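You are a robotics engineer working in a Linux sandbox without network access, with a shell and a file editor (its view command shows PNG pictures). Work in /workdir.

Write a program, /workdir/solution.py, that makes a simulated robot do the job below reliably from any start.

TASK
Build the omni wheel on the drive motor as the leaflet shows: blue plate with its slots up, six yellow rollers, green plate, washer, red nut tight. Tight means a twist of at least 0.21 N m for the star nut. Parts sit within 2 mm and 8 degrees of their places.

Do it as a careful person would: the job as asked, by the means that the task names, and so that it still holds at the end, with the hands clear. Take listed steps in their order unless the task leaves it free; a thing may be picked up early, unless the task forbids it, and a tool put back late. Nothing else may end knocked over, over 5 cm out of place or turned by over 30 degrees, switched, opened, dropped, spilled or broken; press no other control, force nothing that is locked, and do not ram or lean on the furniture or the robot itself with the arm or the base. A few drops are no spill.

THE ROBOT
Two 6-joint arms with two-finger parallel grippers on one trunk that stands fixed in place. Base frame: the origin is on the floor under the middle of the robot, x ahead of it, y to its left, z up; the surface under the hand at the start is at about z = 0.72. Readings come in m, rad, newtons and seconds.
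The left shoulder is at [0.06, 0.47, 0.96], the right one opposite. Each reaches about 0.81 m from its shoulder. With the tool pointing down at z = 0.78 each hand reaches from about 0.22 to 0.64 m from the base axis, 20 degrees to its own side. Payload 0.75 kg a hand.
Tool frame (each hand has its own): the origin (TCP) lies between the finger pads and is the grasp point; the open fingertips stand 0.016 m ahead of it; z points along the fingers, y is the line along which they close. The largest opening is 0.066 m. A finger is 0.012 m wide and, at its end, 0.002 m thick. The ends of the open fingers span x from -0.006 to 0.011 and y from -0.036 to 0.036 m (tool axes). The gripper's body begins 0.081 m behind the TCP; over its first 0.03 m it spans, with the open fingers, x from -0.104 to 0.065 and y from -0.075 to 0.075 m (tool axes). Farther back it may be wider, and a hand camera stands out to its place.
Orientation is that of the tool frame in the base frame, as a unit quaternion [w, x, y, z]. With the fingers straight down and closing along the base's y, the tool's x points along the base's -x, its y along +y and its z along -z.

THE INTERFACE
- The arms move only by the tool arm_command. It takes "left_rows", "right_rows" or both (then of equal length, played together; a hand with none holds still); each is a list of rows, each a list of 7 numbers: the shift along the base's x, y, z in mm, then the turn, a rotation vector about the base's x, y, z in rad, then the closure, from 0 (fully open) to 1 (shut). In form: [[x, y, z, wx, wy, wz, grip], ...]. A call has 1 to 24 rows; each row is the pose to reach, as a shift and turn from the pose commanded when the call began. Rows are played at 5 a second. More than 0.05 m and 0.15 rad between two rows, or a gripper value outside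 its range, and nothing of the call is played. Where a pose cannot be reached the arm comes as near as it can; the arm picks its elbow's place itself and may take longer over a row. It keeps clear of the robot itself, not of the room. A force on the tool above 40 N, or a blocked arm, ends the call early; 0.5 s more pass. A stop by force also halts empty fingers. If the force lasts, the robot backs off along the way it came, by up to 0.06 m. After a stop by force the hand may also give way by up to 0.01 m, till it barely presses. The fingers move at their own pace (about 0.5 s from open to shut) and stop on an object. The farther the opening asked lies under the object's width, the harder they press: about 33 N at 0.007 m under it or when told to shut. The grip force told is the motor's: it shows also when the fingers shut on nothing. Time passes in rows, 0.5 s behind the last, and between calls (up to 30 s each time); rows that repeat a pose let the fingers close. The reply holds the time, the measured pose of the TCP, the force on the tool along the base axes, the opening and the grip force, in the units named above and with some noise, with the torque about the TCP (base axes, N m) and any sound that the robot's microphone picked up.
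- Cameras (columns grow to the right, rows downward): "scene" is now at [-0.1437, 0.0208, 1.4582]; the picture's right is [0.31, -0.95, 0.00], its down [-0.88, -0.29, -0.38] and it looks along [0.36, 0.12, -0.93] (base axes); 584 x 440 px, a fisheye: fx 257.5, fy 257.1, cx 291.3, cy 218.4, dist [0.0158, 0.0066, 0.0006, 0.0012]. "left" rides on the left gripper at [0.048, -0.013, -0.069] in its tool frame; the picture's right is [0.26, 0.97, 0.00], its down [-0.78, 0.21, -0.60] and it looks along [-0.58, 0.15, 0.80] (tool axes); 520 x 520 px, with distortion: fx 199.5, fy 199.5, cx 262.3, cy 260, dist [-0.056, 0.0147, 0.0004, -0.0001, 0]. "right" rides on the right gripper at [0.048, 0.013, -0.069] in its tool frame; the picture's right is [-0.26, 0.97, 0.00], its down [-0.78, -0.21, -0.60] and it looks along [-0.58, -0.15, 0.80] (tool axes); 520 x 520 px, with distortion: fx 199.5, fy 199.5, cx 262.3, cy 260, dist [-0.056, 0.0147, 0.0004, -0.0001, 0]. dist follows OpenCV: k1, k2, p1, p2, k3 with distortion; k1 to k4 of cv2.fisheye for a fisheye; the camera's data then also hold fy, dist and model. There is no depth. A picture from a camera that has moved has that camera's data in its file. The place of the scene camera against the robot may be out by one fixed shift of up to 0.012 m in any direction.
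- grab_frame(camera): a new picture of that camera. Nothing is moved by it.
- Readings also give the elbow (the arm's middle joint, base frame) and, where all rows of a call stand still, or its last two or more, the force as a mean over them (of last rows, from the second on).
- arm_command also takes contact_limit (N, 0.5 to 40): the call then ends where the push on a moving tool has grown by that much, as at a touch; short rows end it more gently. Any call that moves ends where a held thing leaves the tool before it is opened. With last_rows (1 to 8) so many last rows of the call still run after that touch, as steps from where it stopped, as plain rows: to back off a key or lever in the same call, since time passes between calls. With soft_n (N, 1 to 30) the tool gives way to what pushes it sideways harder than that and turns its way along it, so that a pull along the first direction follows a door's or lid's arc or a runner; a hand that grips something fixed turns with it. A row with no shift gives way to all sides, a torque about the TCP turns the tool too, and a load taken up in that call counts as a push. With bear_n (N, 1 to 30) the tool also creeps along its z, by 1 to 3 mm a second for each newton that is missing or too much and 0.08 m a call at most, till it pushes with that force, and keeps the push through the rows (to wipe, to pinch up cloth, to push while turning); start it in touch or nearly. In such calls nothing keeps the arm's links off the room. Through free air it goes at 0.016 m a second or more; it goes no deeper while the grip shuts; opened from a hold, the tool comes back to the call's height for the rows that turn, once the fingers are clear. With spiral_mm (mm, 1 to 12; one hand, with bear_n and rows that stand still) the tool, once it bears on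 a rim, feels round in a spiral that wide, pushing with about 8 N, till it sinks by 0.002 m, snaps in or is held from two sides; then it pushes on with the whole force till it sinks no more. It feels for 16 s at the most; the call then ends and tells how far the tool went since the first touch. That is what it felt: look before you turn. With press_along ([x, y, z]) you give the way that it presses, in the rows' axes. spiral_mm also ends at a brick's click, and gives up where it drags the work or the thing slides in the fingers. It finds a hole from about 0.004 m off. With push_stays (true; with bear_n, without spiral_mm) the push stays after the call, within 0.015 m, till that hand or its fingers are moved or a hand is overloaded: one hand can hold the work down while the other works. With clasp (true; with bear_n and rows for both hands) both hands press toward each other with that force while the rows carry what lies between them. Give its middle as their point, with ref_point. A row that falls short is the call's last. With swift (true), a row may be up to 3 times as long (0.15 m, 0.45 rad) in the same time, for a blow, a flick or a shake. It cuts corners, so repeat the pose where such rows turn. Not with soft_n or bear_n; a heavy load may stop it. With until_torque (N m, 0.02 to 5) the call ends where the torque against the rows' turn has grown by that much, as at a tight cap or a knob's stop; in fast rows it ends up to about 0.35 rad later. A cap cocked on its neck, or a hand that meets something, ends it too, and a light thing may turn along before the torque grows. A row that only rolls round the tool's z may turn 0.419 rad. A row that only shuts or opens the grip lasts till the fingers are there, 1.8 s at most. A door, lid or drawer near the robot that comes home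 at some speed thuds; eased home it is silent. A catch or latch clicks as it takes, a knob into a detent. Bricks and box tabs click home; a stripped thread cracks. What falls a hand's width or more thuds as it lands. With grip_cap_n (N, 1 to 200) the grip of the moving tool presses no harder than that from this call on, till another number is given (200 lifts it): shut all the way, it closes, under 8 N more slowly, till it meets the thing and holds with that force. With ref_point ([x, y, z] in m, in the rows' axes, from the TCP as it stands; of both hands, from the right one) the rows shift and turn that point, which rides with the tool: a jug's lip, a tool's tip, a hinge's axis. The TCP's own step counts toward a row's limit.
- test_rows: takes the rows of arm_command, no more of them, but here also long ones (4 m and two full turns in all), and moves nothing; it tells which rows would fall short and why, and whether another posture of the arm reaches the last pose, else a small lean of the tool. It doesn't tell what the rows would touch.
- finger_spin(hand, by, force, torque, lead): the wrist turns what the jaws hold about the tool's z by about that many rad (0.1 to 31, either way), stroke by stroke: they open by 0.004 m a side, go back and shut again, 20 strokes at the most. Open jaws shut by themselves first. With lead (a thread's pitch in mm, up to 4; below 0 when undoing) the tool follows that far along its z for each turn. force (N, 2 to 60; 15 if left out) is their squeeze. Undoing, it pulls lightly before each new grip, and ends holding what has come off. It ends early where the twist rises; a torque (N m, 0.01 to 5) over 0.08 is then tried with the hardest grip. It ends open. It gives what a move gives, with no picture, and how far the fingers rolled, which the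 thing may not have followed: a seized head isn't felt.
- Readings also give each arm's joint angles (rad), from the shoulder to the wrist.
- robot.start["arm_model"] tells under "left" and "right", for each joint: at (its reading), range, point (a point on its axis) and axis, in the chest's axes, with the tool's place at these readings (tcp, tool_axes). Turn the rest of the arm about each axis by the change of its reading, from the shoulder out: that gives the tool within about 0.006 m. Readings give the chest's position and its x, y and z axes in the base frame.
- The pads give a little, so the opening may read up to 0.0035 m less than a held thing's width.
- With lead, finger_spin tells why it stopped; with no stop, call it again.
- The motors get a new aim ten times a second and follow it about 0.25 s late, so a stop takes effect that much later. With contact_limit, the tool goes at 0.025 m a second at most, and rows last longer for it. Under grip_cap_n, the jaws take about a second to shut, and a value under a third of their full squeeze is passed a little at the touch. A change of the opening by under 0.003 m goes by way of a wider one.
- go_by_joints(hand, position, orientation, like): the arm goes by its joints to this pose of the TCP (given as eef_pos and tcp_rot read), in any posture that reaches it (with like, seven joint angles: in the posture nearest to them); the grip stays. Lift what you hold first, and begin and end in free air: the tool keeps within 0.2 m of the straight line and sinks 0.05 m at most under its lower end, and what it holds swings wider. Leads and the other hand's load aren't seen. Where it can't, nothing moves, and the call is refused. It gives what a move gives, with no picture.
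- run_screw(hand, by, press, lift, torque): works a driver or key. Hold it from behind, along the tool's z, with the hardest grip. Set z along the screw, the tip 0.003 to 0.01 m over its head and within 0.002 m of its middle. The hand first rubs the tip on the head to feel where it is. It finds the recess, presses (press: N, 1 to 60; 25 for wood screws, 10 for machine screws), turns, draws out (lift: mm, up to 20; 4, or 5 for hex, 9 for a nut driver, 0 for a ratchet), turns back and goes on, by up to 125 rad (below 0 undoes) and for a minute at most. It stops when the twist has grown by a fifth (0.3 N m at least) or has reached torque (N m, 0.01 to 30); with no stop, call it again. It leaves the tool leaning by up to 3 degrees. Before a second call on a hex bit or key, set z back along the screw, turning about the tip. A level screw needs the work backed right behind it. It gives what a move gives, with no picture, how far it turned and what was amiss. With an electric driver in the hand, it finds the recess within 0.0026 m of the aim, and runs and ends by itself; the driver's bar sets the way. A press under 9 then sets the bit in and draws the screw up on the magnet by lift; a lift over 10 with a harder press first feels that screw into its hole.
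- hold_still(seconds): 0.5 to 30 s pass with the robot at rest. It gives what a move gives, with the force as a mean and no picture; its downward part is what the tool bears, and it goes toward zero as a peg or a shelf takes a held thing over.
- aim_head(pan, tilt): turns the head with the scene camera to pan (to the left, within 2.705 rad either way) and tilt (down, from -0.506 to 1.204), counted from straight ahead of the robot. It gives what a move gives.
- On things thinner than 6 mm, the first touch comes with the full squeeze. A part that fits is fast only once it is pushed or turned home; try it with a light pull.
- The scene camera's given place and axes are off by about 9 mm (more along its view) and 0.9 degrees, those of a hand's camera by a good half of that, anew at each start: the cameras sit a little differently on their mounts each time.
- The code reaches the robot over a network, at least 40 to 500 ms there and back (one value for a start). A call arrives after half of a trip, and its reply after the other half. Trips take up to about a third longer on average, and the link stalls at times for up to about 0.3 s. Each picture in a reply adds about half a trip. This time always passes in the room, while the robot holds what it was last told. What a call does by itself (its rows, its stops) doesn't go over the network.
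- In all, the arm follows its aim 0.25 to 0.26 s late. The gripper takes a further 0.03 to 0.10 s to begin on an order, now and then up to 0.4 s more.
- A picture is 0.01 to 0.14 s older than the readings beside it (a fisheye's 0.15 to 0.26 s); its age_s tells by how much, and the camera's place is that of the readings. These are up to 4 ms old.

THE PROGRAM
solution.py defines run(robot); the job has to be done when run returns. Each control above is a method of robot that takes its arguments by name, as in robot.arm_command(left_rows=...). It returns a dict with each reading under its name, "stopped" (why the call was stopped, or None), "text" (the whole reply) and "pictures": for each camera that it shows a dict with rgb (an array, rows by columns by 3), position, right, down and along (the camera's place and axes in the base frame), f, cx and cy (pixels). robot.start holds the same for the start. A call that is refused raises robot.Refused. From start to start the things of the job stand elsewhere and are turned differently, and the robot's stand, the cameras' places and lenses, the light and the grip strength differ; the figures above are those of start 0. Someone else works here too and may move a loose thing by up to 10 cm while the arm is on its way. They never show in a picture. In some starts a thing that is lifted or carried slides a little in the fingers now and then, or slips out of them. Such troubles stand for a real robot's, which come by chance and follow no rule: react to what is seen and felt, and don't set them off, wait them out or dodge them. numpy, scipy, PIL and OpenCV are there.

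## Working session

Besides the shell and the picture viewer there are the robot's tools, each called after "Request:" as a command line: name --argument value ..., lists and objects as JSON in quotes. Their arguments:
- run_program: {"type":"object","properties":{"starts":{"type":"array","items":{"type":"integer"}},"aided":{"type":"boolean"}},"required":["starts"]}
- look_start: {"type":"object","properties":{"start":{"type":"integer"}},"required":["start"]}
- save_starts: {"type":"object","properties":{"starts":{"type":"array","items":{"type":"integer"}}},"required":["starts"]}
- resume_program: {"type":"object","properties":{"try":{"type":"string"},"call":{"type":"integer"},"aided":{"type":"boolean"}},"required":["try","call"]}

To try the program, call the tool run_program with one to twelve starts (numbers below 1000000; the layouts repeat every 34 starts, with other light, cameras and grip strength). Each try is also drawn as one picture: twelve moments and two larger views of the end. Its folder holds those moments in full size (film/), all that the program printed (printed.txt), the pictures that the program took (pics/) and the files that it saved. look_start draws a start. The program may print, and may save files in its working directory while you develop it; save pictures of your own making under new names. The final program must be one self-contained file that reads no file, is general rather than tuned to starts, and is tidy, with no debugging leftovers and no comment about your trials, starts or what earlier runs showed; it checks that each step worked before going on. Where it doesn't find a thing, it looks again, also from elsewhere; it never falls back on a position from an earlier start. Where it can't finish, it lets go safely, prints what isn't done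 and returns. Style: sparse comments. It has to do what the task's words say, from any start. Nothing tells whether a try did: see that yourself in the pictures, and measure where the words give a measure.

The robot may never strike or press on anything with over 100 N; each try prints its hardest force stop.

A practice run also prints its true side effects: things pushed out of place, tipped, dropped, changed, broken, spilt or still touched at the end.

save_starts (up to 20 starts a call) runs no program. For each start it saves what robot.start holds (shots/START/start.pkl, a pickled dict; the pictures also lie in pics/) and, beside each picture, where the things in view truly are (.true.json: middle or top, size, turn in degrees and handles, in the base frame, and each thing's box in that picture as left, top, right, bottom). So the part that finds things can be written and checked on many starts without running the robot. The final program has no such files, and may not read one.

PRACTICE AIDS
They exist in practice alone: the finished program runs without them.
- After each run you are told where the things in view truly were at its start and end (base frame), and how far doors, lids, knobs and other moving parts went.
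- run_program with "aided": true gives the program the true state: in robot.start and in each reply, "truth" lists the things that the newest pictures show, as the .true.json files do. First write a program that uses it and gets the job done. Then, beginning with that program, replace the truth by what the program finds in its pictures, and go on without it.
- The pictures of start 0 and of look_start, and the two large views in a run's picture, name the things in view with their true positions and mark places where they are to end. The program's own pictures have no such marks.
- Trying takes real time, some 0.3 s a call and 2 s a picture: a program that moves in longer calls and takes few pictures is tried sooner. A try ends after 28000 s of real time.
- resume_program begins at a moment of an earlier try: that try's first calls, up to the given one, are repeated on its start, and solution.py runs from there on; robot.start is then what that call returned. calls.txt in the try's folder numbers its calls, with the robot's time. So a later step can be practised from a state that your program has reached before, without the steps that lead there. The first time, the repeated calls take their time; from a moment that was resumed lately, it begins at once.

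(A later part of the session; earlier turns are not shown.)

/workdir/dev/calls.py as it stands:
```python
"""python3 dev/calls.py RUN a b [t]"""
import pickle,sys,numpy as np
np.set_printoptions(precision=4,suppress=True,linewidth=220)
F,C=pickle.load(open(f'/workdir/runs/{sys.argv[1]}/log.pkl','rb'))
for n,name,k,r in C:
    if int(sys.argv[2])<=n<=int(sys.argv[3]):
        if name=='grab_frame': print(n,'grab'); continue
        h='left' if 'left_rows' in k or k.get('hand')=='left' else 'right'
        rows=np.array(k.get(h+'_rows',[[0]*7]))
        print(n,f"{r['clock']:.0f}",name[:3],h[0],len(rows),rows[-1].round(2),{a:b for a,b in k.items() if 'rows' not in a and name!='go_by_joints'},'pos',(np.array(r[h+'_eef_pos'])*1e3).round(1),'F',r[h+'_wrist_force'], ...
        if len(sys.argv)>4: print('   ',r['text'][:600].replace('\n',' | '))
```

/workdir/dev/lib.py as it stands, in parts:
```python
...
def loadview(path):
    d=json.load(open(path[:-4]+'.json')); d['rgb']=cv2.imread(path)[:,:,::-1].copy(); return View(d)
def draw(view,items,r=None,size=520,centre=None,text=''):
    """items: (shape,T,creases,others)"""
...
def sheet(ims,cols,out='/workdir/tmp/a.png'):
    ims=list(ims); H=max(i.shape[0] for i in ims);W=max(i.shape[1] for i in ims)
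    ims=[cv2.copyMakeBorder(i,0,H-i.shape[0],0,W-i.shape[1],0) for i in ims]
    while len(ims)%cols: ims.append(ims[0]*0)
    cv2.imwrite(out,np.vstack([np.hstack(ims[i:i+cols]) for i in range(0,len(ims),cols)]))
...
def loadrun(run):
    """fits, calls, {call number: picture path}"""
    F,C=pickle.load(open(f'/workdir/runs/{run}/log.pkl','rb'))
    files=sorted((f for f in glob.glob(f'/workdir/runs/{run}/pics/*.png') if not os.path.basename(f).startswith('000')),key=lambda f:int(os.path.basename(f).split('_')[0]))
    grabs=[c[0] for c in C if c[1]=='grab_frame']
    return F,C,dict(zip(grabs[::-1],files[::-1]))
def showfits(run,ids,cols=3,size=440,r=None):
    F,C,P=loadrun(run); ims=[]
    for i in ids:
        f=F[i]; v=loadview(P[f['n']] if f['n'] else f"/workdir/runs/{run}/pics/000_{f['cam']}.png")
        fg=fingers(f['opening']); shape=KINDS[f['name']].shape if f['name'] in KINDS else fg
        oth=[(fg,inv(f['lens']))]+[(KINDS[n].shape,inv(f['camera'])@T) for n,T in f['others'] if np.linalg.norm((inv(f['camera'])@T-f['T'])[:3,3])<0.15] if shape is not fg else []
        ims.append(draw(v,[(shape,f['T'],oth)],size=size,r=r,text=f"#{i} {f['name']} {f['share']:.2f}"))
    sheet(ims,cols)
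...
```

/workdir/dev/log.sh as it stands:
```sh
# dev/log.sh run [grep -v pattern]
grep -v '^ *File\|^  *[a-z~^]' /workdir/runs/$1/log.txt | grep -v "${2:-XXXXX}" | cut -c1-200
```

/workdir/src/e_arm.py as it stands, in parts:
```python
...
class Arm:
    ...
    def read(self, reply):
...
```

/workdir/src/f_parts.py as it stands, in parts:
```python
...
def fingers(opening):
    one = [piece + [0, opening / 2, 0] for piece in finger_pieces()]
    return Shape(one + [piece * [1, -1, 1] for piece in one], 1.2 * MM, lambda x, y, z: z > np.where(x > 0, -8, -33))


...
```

```bash
cd /workdir && sh dev/log.sh 019_start6 "fit#\|follow\|slide\|checkpoint\|gate\|choose\|seen\|held\|landed" | awk '($1>=85 && $1<=240) || $1>520' | cut -c1-160; echo; sh dev/log.sh 019_start29 "fit#\|follow\|slide\|checkpoint\|gate\|choose\|seen\|landed" | awk '$1>=275 && $1<=356' | cut -c1-175
```

```text
  92   145 down -0.5134802353727874
  96   150 trouble the blue plate has to be gripped anew
  97   151 plan left blue plate@[301.3, -4.2, 724.6] yaw 29.1 tilt 0.5 | err [-5.7, -5.2, -0.4] yaw 1.1 tilt 0 0 0
 108   173 closed 0.0446 33.0
 128   205 down 1.9723324365868988
 128   205 trouble the blue plate doesn't go down
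 155   236 down 24.333170481090626
 155   236 trouble the blue plate doesn't go down
 170   253 down 24.619999234515298
 170   253 trouble the blue plate doesn't go down
 172   256 stopover 3.9578955354625522 0 [0.3209 0.4892 0.7288]
 196   291 down -2.606630429315415
 200   295 trouble the blue plate has to be gripped anew
 201   297 plan left blue plate@[320.9, 487.6, 723.1] yaw 9.4 tilt 0.8 | err [-5.1, -3.4, -1.9] yaw 0.4 tilt 0 0 0
 219   318 closed 0.0443 33.0
 234   343 down 1.5996813264964604
 238   348 sits [0.2, 0.2, 1.3, -0.9, 0.8, -0.1] blue plate@[444.6, 62.2, 804.7] yaw 150.2 tilt 1.1 | err [-5.4, -2.8, -0.3] yaw 0.2 tilt 0
 240   354 spotted roller@[373.8, 133.5, 730.8] yaw 59.5 tilt 0.1 | err [-8.2, -2.5, 0.8] yaw -3.5 tilt 0
 240   354 spotted roller@[275.4, 226.9, 729.1] yaw 66.2 tilt 0.3 | err [-6.6, -3.1, -0.9] yaw -0.8 tilt 0
 240   354 spotted roller@[262.0, 313.5, 729.9] yaw -84.1 tilt 0.3 | err [-7.0, -2.5, -0.1] yaw 0.9 tilt 124
 240   354 spotted roller@[312.6, 392.0, 731.5] yaw 41.7 tilt 0.0 | err [-7.4, -4.0, 1.5] yaw 0.7 tilt 0
 240   354 plan left roller@[324.8, 89.8, 729.0] yaw 0.1 tilt 0.1 | err [-7.2, -4.2, -1.0] yaw -2.9 tilt 0 0 3
 563   821 down 0.5339675378742692
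 567   826 sits [-0.2, -0.5, 0.8, 0.1, -0.2, 0.1] nut@[443.2, 61.2, 850.8] yaw 120.3 tilt 0.3 | err [-6.8, -3.8, -0.2] yaw 0.3 tilt 0
 567   826 strokes 1.3797109692475384 left 2 -118.56503935819104 132.0
 577   848 Traceback (most recent call last):
<run_path>._Stop: cap

 276   440 sits [-0.1, -0.3, -1.2, 0.5, -0.7, 0.1] roller@[415.8, -69.6, 803.5] yaw -121.5 tilt 1.1 | err [-5.2, -1.6, -3.5] yaw -0.5 tilt 45
 276   440 plan right green plate@[544.0, -229.8, 726.3] yaw 26.6 tilt 0.6 | err [-7.0, -2.8, -1.7] yaw -0.4 tilt 0 2 0
 290   470 closed 0.0282 32.9
 292   472 held [-0.1, -0.6, 1.0, -0.9, -0.1, -0.4] green plate@[542.7, -229.6, 755.1] yaw 26.9 tilt 1.2 | err [-6.3, -1.6, -2.9] yaw -0.1 tilt 0
 294   476 held [-0.1, -0.4, 1.1, -0.5, -0.3, -0.2] green plate@[443.1, -84.5, 862.0] yaw 28.7 tilt 1.4 | err [-4.9, -1.5, -2.0] yaw -0.3 tilt 2
 297   480 held [-0.1, -0.4, 1.2, -0.5, -0.4, -0.2] green plate@[446.3, -88.7, 839.3] yaw 27.5 tilt 1.4 | err [-5.7, -1.7, -2.7] yaw -0.5 tilt 2
 297   480 trouble the blue plate can't be made out
 301   486 held [-0.1, -0.3, 1.2, -0.5, -0.4, -0.1] green plate@[444.9, -90.6, 852.5] yaw 28.0 tilt 1.3 | err [-5.1, -1.6, -2.5] yaw -0.0 tilt 2
 301   486 trouble the blue plate can't be made out
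 304   492 held [-0.2, -0.3, 1.2, -0.5, -0.3, -0.1] green plate@[445.5, -89.1, 859.1] yaw 28.5 tilt 0.5 | err [-5.5, -2.1, -2.9] yaw -0.5 tilt 1
 304   492 trouble the blue plate can't be made out
 305   496 stopover 3.639789776685401 0 [ 0.4436 -0.4028  0.72  ]
 307   502 held [-0.3, -0.6, 1.3, -1.2, -1.5, 1.6] green plate@[442.0, -404.5, 764.2] yaw -81.7 tilt 0.7 | err [-7.0, -2.5, -1.8] yaw 0.3 tilt 2
 310   506 held [-0.2, -0.3, 1.4, -0.7, -1.9, 1.9] green plate@[441.9, -403.8, 745.3] yaw -79.3 tilt 0.5 | err [-7.1, -1.8, -1.7] yaw -0.3 tilt 1
 321   518 down -2.4302929770123605
 325   522 trouble the green plate has to be gripped anew
 326   524 plan right green plate@[446.0, -402.6, 725.4] yaw -79.6 tilt 1.9 | err [-8.0, -1.6, -2.6] yaw 0.4 tilt 0 8 0
 338   542 closed 0.0283 33.0
 340   544 held [0.0, 0.0, -0.7, 0.1, -0.3, 0.1] green plate@[446.0, -403.8, 760.3] yaw -80.0 tilt 0.9 | err [-8.0, -1.8, -3.7] yaw -0.0 tilt 0
 343   552 held [0.2, 0.1, -0.7, 0.2, -0.5, 0.1] green plate@[444.6, -85.9, 862.1] yaw 148.3 tilt 0.5 | err [-5.4, -1.9, -3.9] yaw 0.3 tilt 1
 346   556 held [0.3, 0.0, -0.7, 0.2, -0.6, 0.2] green plate@[446.5, -87.5, 841.9] yaw 148.2 tilt 0.8 | err [-4.5, -2.5, -2.1] yaw 0.2 tilt 1
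 356   569 down 0.792800340881028
```

```bash
cd /workdir && sh dev/log.sh 019_start12 "fit#\|follow\|slide\|checkpoint\|gate\|choose\|landed" | awk '$1>=55' | cut -c1-165 | head -60
```

```text
  57   108 closed 0.0448 32.9
  59   110 held [-6.6, 0.9, 0.4, -4.1, 10.0, -1.3] blue plate@[385.9, -184.8, 781.9] yaw 37.0 tilt 10.9 | err [-10.1, 2.2, -2.1] yaw 1.0 tilt 11
  61   115 held [-5.5, 1.9, 3.6, -0.8, 8.2, -0.8] blue plate@[442.3, -29.5, 858.2] yaw -28.7 tilt 3.5 | err [-5.7, 6.5, 0.2] yaw 1.3 tilt 4
  64   119 held [-5.5, 1.9, 3.6, -0.7, 8.0, -0.8] blue plate@[441.0, -32.2, 836.5] yaw -28.0 tilt 0.3 | err [-8.0, 5.8, -1.5] yaw 2.0 tilt 0
  75   132 down 0.10895032060753707
  79   137 sits [0.3, 0.6, -0.6, -0.3, 0.8, -0.5] blue plate@[441.3, -30.2, 802.1] yaw -28.9 tilt 0.7 | err [-8.7, 4.8, -2.9] yaw 1.1 tilt 0
  82   145 spotted roller@[348.1, 294.5, 726.7] yaw 69.4 tilt 0.0 | err [-5.9, 5.5, -3.3] yaw -0.6 tilt 0
  84   149 spotted roller@[286.5, -82.1, 737.3] yaw -106.5 tilt 0.0 | err [-10.5, 16.9, 7.3] yaw 5.5 tilt 0
  87   160 spotted roller@[365.2, 34.2, 728.3] yaw -75.7 tilt 0.2 | err [-11.8, 1.2, -1.7] yaw 1.3 tilt 0
  87   160 spotted roller@[494.5, -115.2, 723.7] yaw 32.0 tilt 0.0 | err [-8.5, 5.8, -6.3] yaw 0.0 tilt 169
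  87   160 plan right roller@[286.2, -82.0, 737.5] yaw -106.5 tilt 0.0 | err [-10.8, 17.0, 7.5] yaw 5.5 tilt 0 0 1
  90   169 trouble the roller is no longer where it was
  91   171 plan right roller@[494.5, -115.2, 723.7] yaw 32.0 tilt 0.0 | err [-8.5, 5.8, -6.3] yaw 0.0 tilt 169 0 1
  94   180 seen roller@[490.6, -115.6, 727.0] yaw 33.3 tilt 0.1 | err [-12.4, 5.4, -3.0] yaw 1.3 tilt 169
  96   182 seen roller@[490.1, -115.3, 725.6] yaw 33.4 tilt 0.2 | err [-12.9, 5.7, -4.4] yaw 1.4 tilt 169
  99   186 seen roller@[489.8, -115.3, 725.9] yaw 33.4 tilt 0.3 | err [-13.2, 5.7, -4.1] yaw 1.4 tilt 169
 101   189 trouble the arm is held up
 103   191 plan right roller@[364.7, 34.2, 728.4] yaw -75.7 tilt 0.2 | err [-12.3, 1.2, -1.6] yaw 1.3 tilt 0 0 1
 107   202 seen roller@[366.7, 34.7, 728.1] yaw -76.0 tilt 0.1 | err [-10.3, 1.7, -1.9] yaw 1.0 tilt 0
 109   204 seen roller@[367.4, 34.9, 727.1] yaw -76.0 tilt 0.1 | err [-9.6, 1.9, -2.9] yaw 1.0 tilt 0
 112   209 seen roller@[367.8, 35.1, 727.3] yaw -75.9 tilt 0.0 | err [-9.2, 2.1, -2.7] yaw 1.1 tilt 0
 116   214 closed 0.0211 32.7
 118   216 held [4.2, 1.2, 0.2, 1.1, -0.5, -1.1] roller@[363.8, 31.9, 760.1] yaw -76.1 tilt 1.5 | err [-5.2, 1.9, -5.9] yaw -1.1 tilt 33
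 121   226 held [4.9, 1.0, -0.9, 0.1, -1.5, -0.6] roller@[467.3, -13.4, 842.5] yaw 119.6 tilt 0.7 | err [-11.7, -0.4, -9.5] yaw 1.6 tilt 20
 124   231 held [5.2, 1.0, -1.5, -0.4, -1.8, -0.9] roller@[467.3, -13.5, 821.6] yaw 122.1 tilt 3.9 | err [-12.7, 0.5, -6.4] yaw 1.1 tilt 21
 131   241 held [5.4, 1.0, -1.9, -0.8, -2.0, -1.1] roller@[465.9, -14.5, 819.6] yaw 122.0 tilt 4.2 | err [-13.1, 0.5, -6.4] yaw 1.0 tilt 20
 134   246 held [5.6, 1.0, -2.1, -0.7, -2.2, -1.1] roller@[465.8, -16.1, 820.9] yaw 123.0 tilt 3.1 | err [-13.2, 0.9, -6.1] yaw 1.0 tilt 21
 141   255 held [5.7, 1.1, -2.3, -0.6, -2.4, -1.2] roller@[465.1, -15.4, 818.7] yaw 122.8 tilt 3.0 | err [-12.9, 1.6, -5.3] yaw 0.8 tilt 21
 147   264 trouble the arm is held up
 149   267 stopover 3.7079695457769084 0 [ 0.2884 -0.3646  0.7305]
 153   277 held [5.8, 1.2, -2.5, -0.6, -2.4, -1.4] roller@[285.0, -364.8, 768.4] yaw -60.2 tilt 0.1 | err [-4.0, 0.2, -7.6] yaw 0.8 tilt 16
 156   280 held [5.9, 1.2, -2.6, -0.7, -2.5, -1.5] roller@[287.8, -365.7, 746.9] yaw -59.9 tilt 0.2 | err [-4.2, 0.3, -7.1] yaw 1.1 tilt 16
 162   287 down -3.407957004986306
 166   292 trouble the roller has to be gripped anew
 167   293 plan right roller@[287.3, -97.1, 726.3] yaw 67.7 tilt 0.1 | err [-9.7, 1.9, -3.7] yaw -0.3 tilt 0 0 1
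 170   300 seen roller@[288.2, -97.2, 727.4] yaw 68.0 tilt 0.2 | err [-8.8, 1.8, -2.6] yaw -0.0 tilt 0
 173   303 seen roller@[287.3, -96.9, 726.9] yaw 68.3 tilt 0.0 | err [-7.7, 1.1, -3.1] yaw 0.3 tilt 11
 175   306 trouble the arm is held up
 177   309 plan right roller@[286.4, -366.2, 725.8] yaw -61.3 tilt 0.6 | err [-2.6, 1.8, -4.2] yaw 1.7 tilt 11 0 1
 180   315 seen roller@[287.0, -366.2, 724.8] yaw -61.4 tilt 0.1 | err [-2.0, 1.8, -5.2] yaw 1.6 tilt 11
 183   319 seen roller@[287.2, -366.6, 724.7] yaw -61.8 tilt 0.1 | err [-1.8, 1.4, -5.3] yaw 1.2 tilt 11
 187   324 trouble the arm is held up
 189   328 plan right roller@[287.3, -97.0, 727.0] yaw 68.4 tilt 0.0 | err [-9.7, -2.0, -3.0] yaw 0.4 tilt 11 0 1
 192   333 seen roller@[287.1, -94.7, 726.6] yaw 68.7 tilt 0.0 | err [-9.9, 0.3, -3.4] yaw 0.7 tilt 11
 194   335 seen roller@[286.8, -94.2, 726.8] yaw 68.7 tilt 0.0 | err [-10.2, 0.8, -3.2] yaw 0.7 tilt 11
 197   339 seen roller@[287.7, -94.5, 728.2] yaw 68.6 tilt 0.2 | err [-9.3, 0.5, -1.8] yaw 0.6 tilt 11
 203   346 closed 0.0264 32.6
 204   348 trouble the grip on the roller failed
 206   351 plan right roller@[287.7, -94.5, 728.2] yaw 68.6 tilt 0.2 | err [-9.3, 0.5, -1.8] yaw 0.6 tilt 11 0 1
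 209   356 seen roller@[289.5, -92.3, 727.6] yaw 70.5 tilt 0.1 | err [-9.5, 0.7, -2.4] yaw -0.5 tilt 11
 212   359 seen roller@[289.9, -92.5, 728.9] yaw 71.3 tilt 0.0 | err [-9.1, 0.5, -1.1] yaw 0.3 tilt 11
 219   367 seen roller@[293.5, -85.2, 729.7] yaw 75.5 tilt 1.2 | err [-8.5, 1.8, -1.3] yaw 5.5 tilt 17
 221   371 trouble the arm is held up
 223   374 plan right roller@[287.4, -367.3, 724.4] yaw -61.5 tilt 0.1 | err [1.4, -5.3, -6.6] yaw 3.5 tilt 11 0 1
 226   379 seen roller@[284.4, -362.5, 723.8] yaw -62.2 tilt 0.1 | err [-1.6, -0.5, -7.2] yaw 2.8 tilt 11
 228   382 seen roller@[284.4, -362.3, 723.9] yaw -63.3 tilt 0.0 | err [-1.6, -0.3, -7.1] yaw 1.7 tilt 11
 231   385 seen roller@[284.6, -362.0, 724.0] yaw -63.4 tilt 0.1 | err [-1.4, 0.0, -6.0] yaw 1.6 tilt 11
 237   394 trouble the arm is held up
 237   394 Traceback (most recent call last):
<run_path>._Stop: cap
```

```bash
cd /workdir && sh dev/log.sh 019_start12 "fit#\|checkpoint\|choose\|seen\|held " | awk '($1>=97 && $1<=101)||($1>=121 && $1<=147)||($1>=171 && $1<=175)||($1>=181&&$1<=187)' | cut -c1-165; python3 dev/calls.py 019_start12 171 175 | cut -c1-150; grep "play\|half" runs/019_start4/log.txt | grep "follow r" | sed -n '20p;60p' | cut -c1-150
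```

```text
  97   184   follow r err [3.8, -1.2, 4.4, 0.1, -0.6, -0.2] half [7.7, 12.4, 10.6, 2.0, 2.3, 4.8] bend 0.77
  98   186   slide [-4.0, 1.2, -10.4] extra [-5.9, 3.2, 3.8] err [0.4, -1.1, 0.7] | q-pred [-1.8, 0.2, 0.8, 0.2, -0.6, -0.8] pred [6, 0, 34, 4, -40, 0]
  99   186 gate [-0.6, 1.3, -0.1, -0.5, 0.4, 0.5]
 100   187   slide [0.0, 1.7, -5.8] extra [-0.2, -0.1, -4.2] err [0.7, 0.3, 3.1] | q-pred [-0.1, -5.7, 1.3, -0.7, -0.3, 0.8] pred [3, 10, 0, 2, -15, 0]
 101   189   slide [-0.4, -0.0, -6.9] extra [0.2, 0.1, 0.1] err [0.7, 0.6, 6.7] | q-pred [-0.4, -11.3, -0.9, 0.5, 9.4, -0.7] pred [0, 12, 0, 2, -12, 0]
 122   230   follow r err [0.4, 0.3, 1.2, -0.0, 0.2, 0.1] half [5.3, 14.2, 8.2, 2.8, 1.7, 4.8] bend 0.91
 123   231   slide [-0.4, -0.5, -7.2] extra [-0.0, 0.1, -0.0] err [0.4, 0.3, -0.4] | q-pred [0.0, 1.9, -1.8, -1.4, -0.9, 0.6] pred [0, 8, 11, -4, -18, 7]
 124   231 gate [-0.8, -0.4, 0.0, 1.1, -0.3, 0.6]
 125   234   slide [-1.1, -0.8, -4.8] extra [0.1, 0.1, -0.4] err [0.4, 0.1, 0.2] | q-pred [-0.0, 0.1, -0.3, -1.8, -1.1, 0.7] pred [1, 2, 13, -3, -14, 6]
 126   235   slide [-0.6, -0.4, -3.4] extra [0.2, 0.1, 0.0] err [1.2, 0.9, 3.0] | q-pred [0.0, -3.2, -2.4, -2.9, -1.0, 0.3] pred [0, 3, 6, -1, -8, 3]
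 127   236   slide [-1.2, -0.9, -3.0] extra [0.4, 0.1, 0.5] err [1.5, 0.9, 2.8] | q-pred [-0.0, -4.0, 0.8, -5.7, -5.7, 1.6] pred [0, 0, 10, 0, -8, 4]
 128   238   slide [-1.5, -0.9, -2.8] extra [0.8, 0.9, 0.5] err [1.4, 0.9, 2.7] | q-pred [-0.6, -2.0, -3.8, -1.8, -0.7, 1.9] pred [1, 2, 5, 0, -1, 3]
 129   240   follow r err [-0.1, -3.0, -3.1, -0.4, 0.2, -0.3] half [5.5, 14.5, 8.7, 2.8, 2.5, 4.8] bend 0.96
 130   241   slide [-0.1, 3.0, -2.8] extra [-2.2, 5.0, 2.9] err [-0.7, -0.7, -2.7] | q-pred [1.3, 6.5, -6.2, -1.1, 9.7, 2.0] pred [4, 16, -22, 0, 11, 4]
 131   241 gate [0.3, 0.5, 2.8, 2.0, -0.8, 1.1]
 132   244   follow r err [-1.1, -1.9, -1.9, -0.0, 0.0, 0.1] half [4.9, 14.4, 7.2, 2.9, 2.7, 4.8] bend 0.99
 133   246   slide [1.0, 1.7, -4.1] extra [1.7, 1.6, 3.0] err [-0.4, -2.2, -1.8] | q-pred [-0.5, -0.5, 4.2, -0.6, 3.3, -0.2] pred [0, 17, -17, 0, 6, 0]
 134   246 gate [0.7, 1.5, 1.7, 1.0, -0.7, -0.3]
 135   248   slide [0.4, 1.1, -3.1] extra [-0.6, -1.4, -2.0] err [0.3, 0.3, 1.6] | q-pred [0.2, -2.1, -0.7, -0.8, 0.3, 2.7] pred [0, 6, 0, 0, -10, 1]
 136   249   slide [-0.5, -0.5, -4.8] extra [-3.4, 4.8, 1.3] err [1.6, 1.3, 3.3] | q-pred [-0.5, -2.1, -5.6, -0.7, 0.6, -2.6] pred [1, 8, 0, -5, -2, 14]
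 137   250   slide [-1.6, -1.3, -3.3] extra [-0.7, -0.9, 4.4] err [1.8, 1.6, 3.1] | q-pred [-0.0, 0.2, -10.0, -1.5, 4.1, 1.2] pred [1, 0, 11, -2, -8, 4]
 138   252   slide [-1.8, -1.6, -3.1] extra [0.7, 0.7, 3.6] err [1.8, 1.6, 3.0] | q-pred [-0.6, -1.7, -4.8, -1.7, -2.7, 0.1] pred [1, 0, 10, 0, -4, 2]
 139   254   follow r err [-0.9, -0.8, -5.1, -0.6, 0.6, -0.1] half [5.0, 14.5, 9.5, 2.8, 2.4, 4.8] bend 0.98
 140   255   slide [0.9, 0.8, -0.7] extra [-0.5, 0.2, -3.5] err [-1.3, -0.9, -4.2] | q-pred [0.9, 7.0, -0.1, -0.7, 2.5, -1.0] pred [0, 2, 0, -2, -6, 2]
 141   255 gate [1.2, 0.6, 4.0, 0.6, -0.1, -0.7]
 142   258   slide [0.9, 0.2, -0.8] extra [1.9, -1.7, -1.7] err [-0.3, 0.6, 0.6] | q-pred [0.7, -0.7, -0.3, 0.9, -0.6, -0.2] pred [-1, 2, 0, 0, -5, 0]
 143   259   slide [0.1, -0.8, -3.8] extra [0.9, 1.2, 1.7] err [0.4, 1.3, 3.6] | q-pred [0.9, -5.8, 0.4, -0.8, -2.4, 0.2] pred [-1, 7, 0, 0, -2, 0]
 144   260   slide [-0.4, -1.3, -3.6] extra [-4.9, 1.3, -0.2] err [1.4, 2.2, 3.0] | q-pred [0.4, 0.5, -9.3, -0.5, 1.1, 0.7] pred [0, 0, 14, -7, -16, 10]
 145   261   slide [-1.4, -2.2, -3.0] extra [-0.7, 2.1, 4.4] err [1.4, 2.1, 3.1] | q-pred [0.6, -2.3, -3.7, -3.0, -4.6, 1.8] pred [0, 0, 9, -1, -1, 4]
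 146   263   follow r err [-3.1, -2.2, -5.6, -0.4, 0.5, 0.4] half [5.2, 14.5, 10.0, 2.7, 2.2, 4.8] bend 0.99
 147   264   slide [3.2, 2.1, -0.3] extra [0.3, 1.2, 1.0] err [-2.8, -2.3, -4.0] | q-pred [1.0, -2.5, 16.4, -0.0, -6.1, 1.0] pred [-1, 16, -30, 0, 17, 0]
 171   302   follow r err [-1.2, -2.6, 0.2, -0.2, -0.3, 0.0] half [5.4, 12.3, 9.5, 2.2, 2.7, 4.8] bend 1.47
 172   303   slide [1.1, 2.7, -6.2] extra [1.2, 3.0, 3.2] err [-1.4, -2.6, -0.5] | q-pred [-0.3, 0.5, 2.7, 1.9, 3.8, -1.9] pred [0, 21, -16, 0, 0, 0]
 173   303 gate [0.4, 2.8, -0.1, 1.2, 0.5, 0.5]
 174   305   slide [0.9, 3.3, -5.8] extra [-2.2, 1.9, 0.1] err [0.8, -0.7, 3.4] | q-pred [-2.2, -6.9, -0.9, -1.6, 9.6, -3.1] pred [3, 21, -18, 0, -3, 5]
 175   306   slide [-0.6, 1.1, -7.2] extra [-0.0, 0.0, -0.0] err [1.2, 0.3, 7.0] | q-pred [-2.4, -12.1, -6.2, -0.9, 20.9, 1.6] pred [2, 17, -4, 2, -14, 0]
 181   318   follow r err [0.4, 0.2, 0.2, -0.4, -0.0, -0.4] half [5.5, 12.5, 8.3, 2.4, 2.9, 5.8] bend 2.04
 182   319   slide [-0.3, -0.1, -6.3] extra [0.1, 0.2, -0.0] err [1.0, 0.6, 0.8] | q-pred [-0.1, -2.5, -1.3, 0.9, 0.6, -2.0] pred [0, 20, 0, -1, -20, 1]
 183   319 gate [-0.8, -1.0, -0.9, 0.2, 0.0, -0.1]
 184   321   slide [-0.2, -0.8, -6.6] extra [0.9, -1.0, 0.0] err [1.7, -1.0, 0.2] | q-pred [-3.4, -0.6, -1.6, -6.2, -0.4, 0.4] pred [0, 21, 0, -3, -20, 0]
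 185   322   slide [-1.3, 1.2, -4.0] extra [0.3, 0.9, 0.1] err [2.2, -1.5, 2.5] | q-pred [-5.8, -6.7, -3.0, -5.5, 8.3, -3.4] pred [5, 13, 0, 2, -12, 3]
 186   323   slide [-2.2, 1.5, -2.5] extra [1.8, 0.9, 0.1] err [4.5, -1.1, 1.4] | q-pred [-7.6, -1.8, -8.4, -6.7, 6.2, -2.0] pred [7, 9, 0, 3, -5, 5]
 187   324   slide [-4.5, 1.1, -1.4] extra [-1.9, -1.0, 2.6] err [5.3, -0.6, 0.2] | q-pred [-10.0, -2.8, -2.5, -2.6, -12.4, -2.9] pred [9, 0, 11, 3, -9, 7]
171 302 arm r 6 [  0.75 -10.87 -21.19  -0.01   0.02   0.01   0.58] {} pos [ 303.5 -104.   757.8] F [-0.4, 1.4, 2.6] T [-0.07, 0.0, -0.03] open 0.0278 
172 303 arm r 3 [ 2.29  5.67 -2.97  0.    0.    0.    0.58] {} pos [ 303.4 -103.8  751.1] F [-4.2, -4.8, 2.9] T [0.0, -0.03, 0.01] open 0.0278 0.1 
173 grab
174 305 arm r 3 [-1.31  5.19 -5.74  0.    0.    0.    0.58] {} pos [ 305.2 -101.2  748.7] F [-4.5, -8.0, 8.1] T [0.04, 0.04, 0.1] open 0.0282 1.0 
175 306 arm r 3 [-0.59  1.11 -7.18  0.    0.    0.    0.58] {} pos [305.9 -99.8 748.5] F [-7.2, -13.1, 20.1] T [-0.14, 0.21, 0.17] open 0.0285 2.0 
 212   358   follow r err [-2.8, -1.3, -7.2, -0.5, 0.8, 0.3] half [5.3, 6.0, 6.5, 3.6, 2.8, 5.5] bend 1.36
 397   663   follow r err [0.5, 0.1, 1.5, 0.1, -0.0, -0.1] half [4.9, 8.4, 5.3, 2.1, 1.8, 4.7] bend 1.29
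```

```bash
cd /workdir && for s in 0 3 4 6 10 12 18 22 29 31; do echo "$s $(grep -h "fit#.* fingers" runs/019_start$s/log.txt | cut -c11-110 | tr '\n' '|')"; done; python3 - <<'EOF'
exec(open('/workdir/dev/lib.py').read())
ims=[]
for run,ids in (('019_start12',(0,1)),('019_start10',(0,1))):
    F,C,P=loadrun(run)
    for i in ids:
        f=F[i]; v=loadview(f"/workdir/runs/{run}/pics/000_{f['cam']}.png"); v.rgb=np.clip(v.rgb*1.6,0,255)
        ims.append(draw(v,[(fingers(f['opening']),f['T'])],size=560,text=run+f['cam']))
sheet(ims,2)
EOF
```

```text
0 fit#0 fingers pic 0 share 0.98 n 91 odd 5 blur 11.8 d [3.1, 7.3, 5.7, -0.1, -0.2, -0.3]|fit#1 fingers pic 0 share 0.98 n 103 odd 1 blur 12.0 d [3.8, 0.0, -3.0, 0.2, 0.2, -0.1]|
3 fit#0 fingers pic 0 share 0.97 n 102 odd 11 blur 11.9 d [6.1, -4.1, -5.8, 0.6, -0.2, 1.0]|fit#1 fingers pic 0 share 1.00 n 94 odd 2 blur 12.0 d [-4.2, 1.1, 4.5, 0.0, 0.2, 0.2]|
4 fit#0 fingers pic 0 share 0.99 n 100 odd 2 blur 11.8 d [-1.5, 0.3, -1.9, 0.4, 0.0, 0.3]|fit#1 fingers pic 0 share 1.00 n 105 odd 2 blur 12.0 d [1.4, -3.9, -3.9, -0.1, 0.3, -0.1]|
6 fit#0 fingers pic 0 share 0.99 n 118 odd 10 blur 11.7 d [-7.0, 1.2, -13.2, -0.2, -0.3, -0.2]|fit#1 fingers pic 0 share 0.99 n 97 odd 1 blur 11.8 d [0.8, -3.3, 0.2, -0.0, 0.3, -0.2]|
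10 fit#0 fingers pic 0 share 0.89 n 107 odd 17 blur 11.8 d [0.8, -1.8, -14.7, 0.4, 0.6, -1.1]|fit#1 fingers pic 0 share 0.90 n 110 odd 13 blur 11.9 d [10.4, 1.9, -13.5, 0.3, -0.0, 0.4]|
12 fit#0 fingers pic 0 share 0.99 n 94 odd 3 blur 11.8 d [0.8, 0.1, 3.0, 0.0, -0.7, -0.3]|fit#1 fingers pic 0 share 0.80 n 78 odd 1 blur 12.0 d [2.2, -0.3, 2.3, 0.1, -0.1, -0.1]|
18 fit#0 fingers pic 0 share 0.97 n 85 odd 4 blur 11.8 d [-1.5, 2.4, 8.8, 0.1, -0.1, 0.2]|fit#1 fingers pic 0 share 0.99 n 94 odd 1 blur 11.9 d [0.1, 2.6, 4.2, 0.2, 0.0, 0.1]|
22 fit#0 fingers pic 0 share 0.98 n 108 odd 4 blur 11.8 d [0.8, 0.7, -7.9, 0.4, -0.3, 0.3]|fit#1 fingers pic 0 share 0.99 n 86 odd 8 blur 12.0 d [-2.3, -4.3, 9.5, 0.4, -0.0, 0.7]|
29 fit#0 fingers pic 0 share 0.99 n 103 odd 5 blur 11.8 d [1.6, 5.4, -2.2, 0.2, -0.4, -0.6]|fit#1 fingers pic 0 share 0.98 n 95 odd 2 blur 11.9 d [-2.6, -5.9, -0.2, -0.1, -0.0, 0.4]|
31 fit#0 fingers pic 0 share 1.00 n 106 odd 5 blur 11.8 d [-1.7, 5.4, -4.3, 0.4, -0.5, 0.4]|fit#1 fingers pic 0 share 0.98 n 110 odd 5 blur 11.9 d [-1.5, 2.3, -8.1, -0.2, 0.6, -0.2]|
```

View /workdir/tmp/a.png

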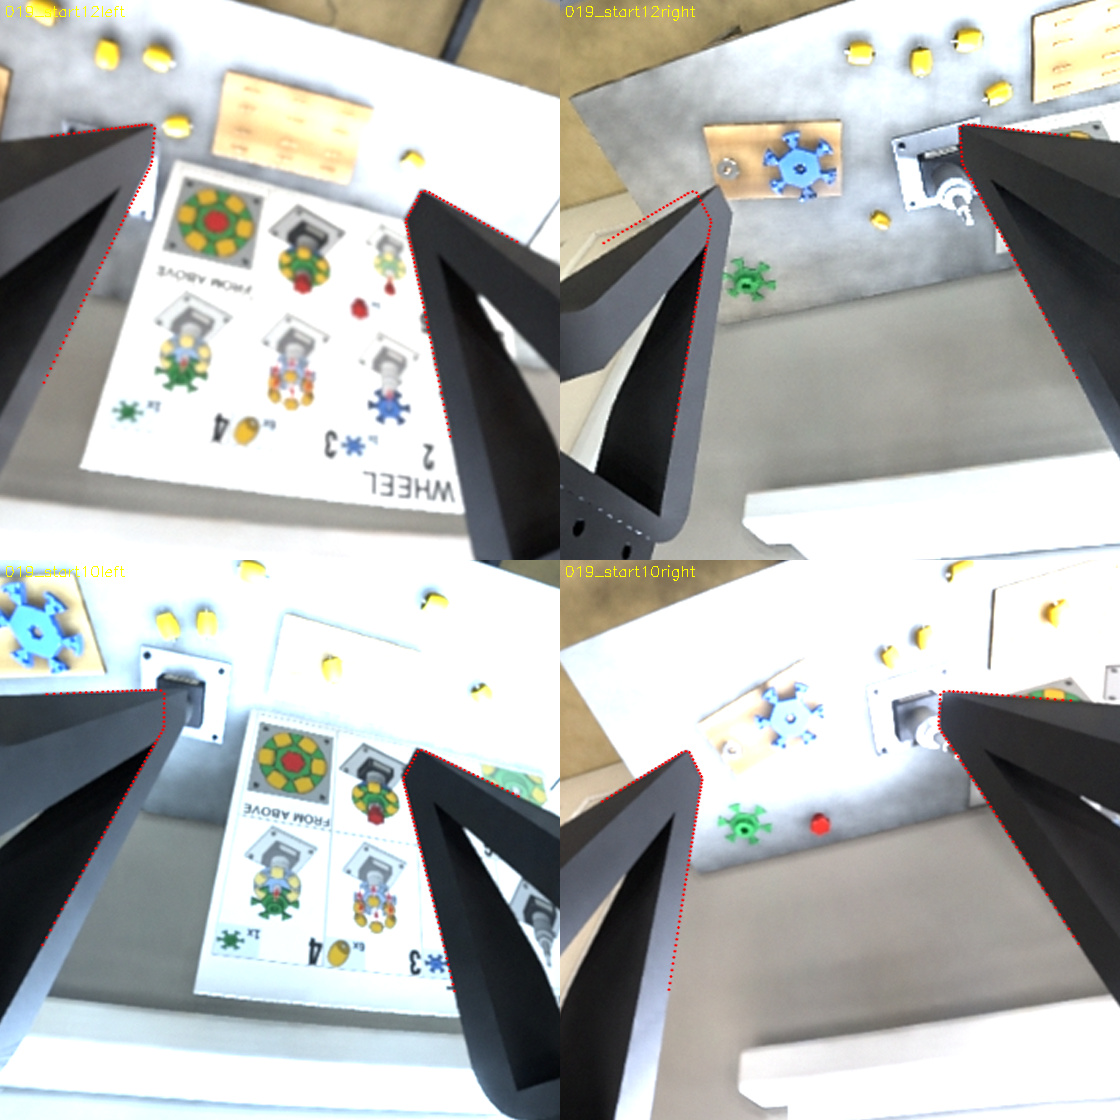

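```bash
cd /workdir && sh dev/log.sh 019_start3 "follow" | cut -c1-130; python3 - <<'EOF'
exec(open('/workdir/dev/lib.py').read())
F,C,P=loadrun('019_start3'); showfits('019_start3',[i for i,f in enumerate(F) if f['name']=='motor'][-6:],3,400,r=130)
EOF
```

```text
   0      fit#0 fingers pic 0 share 0.97 n 102 odd 11 blur 11.9 d [6.1, -4.1, -5.8, 0.6, -0.2, 1.0]
   2      fit#1 fingers pic 0 share 1.00 n 94 odd 2 blur 12.0 d [-4.2, 1.1, 4.5, 0.0, 0.2, 0.2]
   8      fit#2 motor pic 8 share 0.85 n 270 odd 2 blur 17.1 d [0.7, 1.5, 5.2, 0.8, -1.5, -0.8]
  10      fit#3 motor pic 10 share 0.84 n 325 odd 3 blur 1.4 d [0.4, 2.1, 0.9, -0.3, 0.2, 0.1]
  12      fit#4 motor pic 12 share 0.84 n 296 odd 3 blur 1.3 d [-0.4, 1.2, -0.0, 0.0, -0.2, -0.2]
  16      fit#5 motor pic 16 share 0.56 n 186 odd 3 blur 12.1 d [-8.0, -5.7, -3.9, 1.9, -1.2, -0.3]
  18      fit#6 motor pic 18 share 0.55 n 185 odd 3 blur 12.1 d [-7.9, -5.6, -3.4, 1.9, 1.3, -0.7]
  20      fit#7 motor pic 20 share 0.54 n 181 odd 3 blur 12.1 d [-7.9, -5.0, -3.7, 1.9, 1.2, -0.6]
  22      fit#8 motor pic 22 share 0.65 n 169 odd 2 blur 12.0 d [1.4, 2.7, -4.5, 0.7, -0.5, 1.3]
  24      fit#9 motor pic 24 share 0.68 n 186 odd 2 blur 11.7 d [-12.7, -6.5, -4.6, 1.4, -2.7, 1.6]
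  26      fit#10 motor pic 26 share 0.72 n 265 odd 5 blur 4.6 d [-1.3, 4.7, -0.1, -0.4, 0.0, 0.5]
  26    58 Traceback (most recent call last):
<run_path>.Hopeless: the motor can't be made out
```

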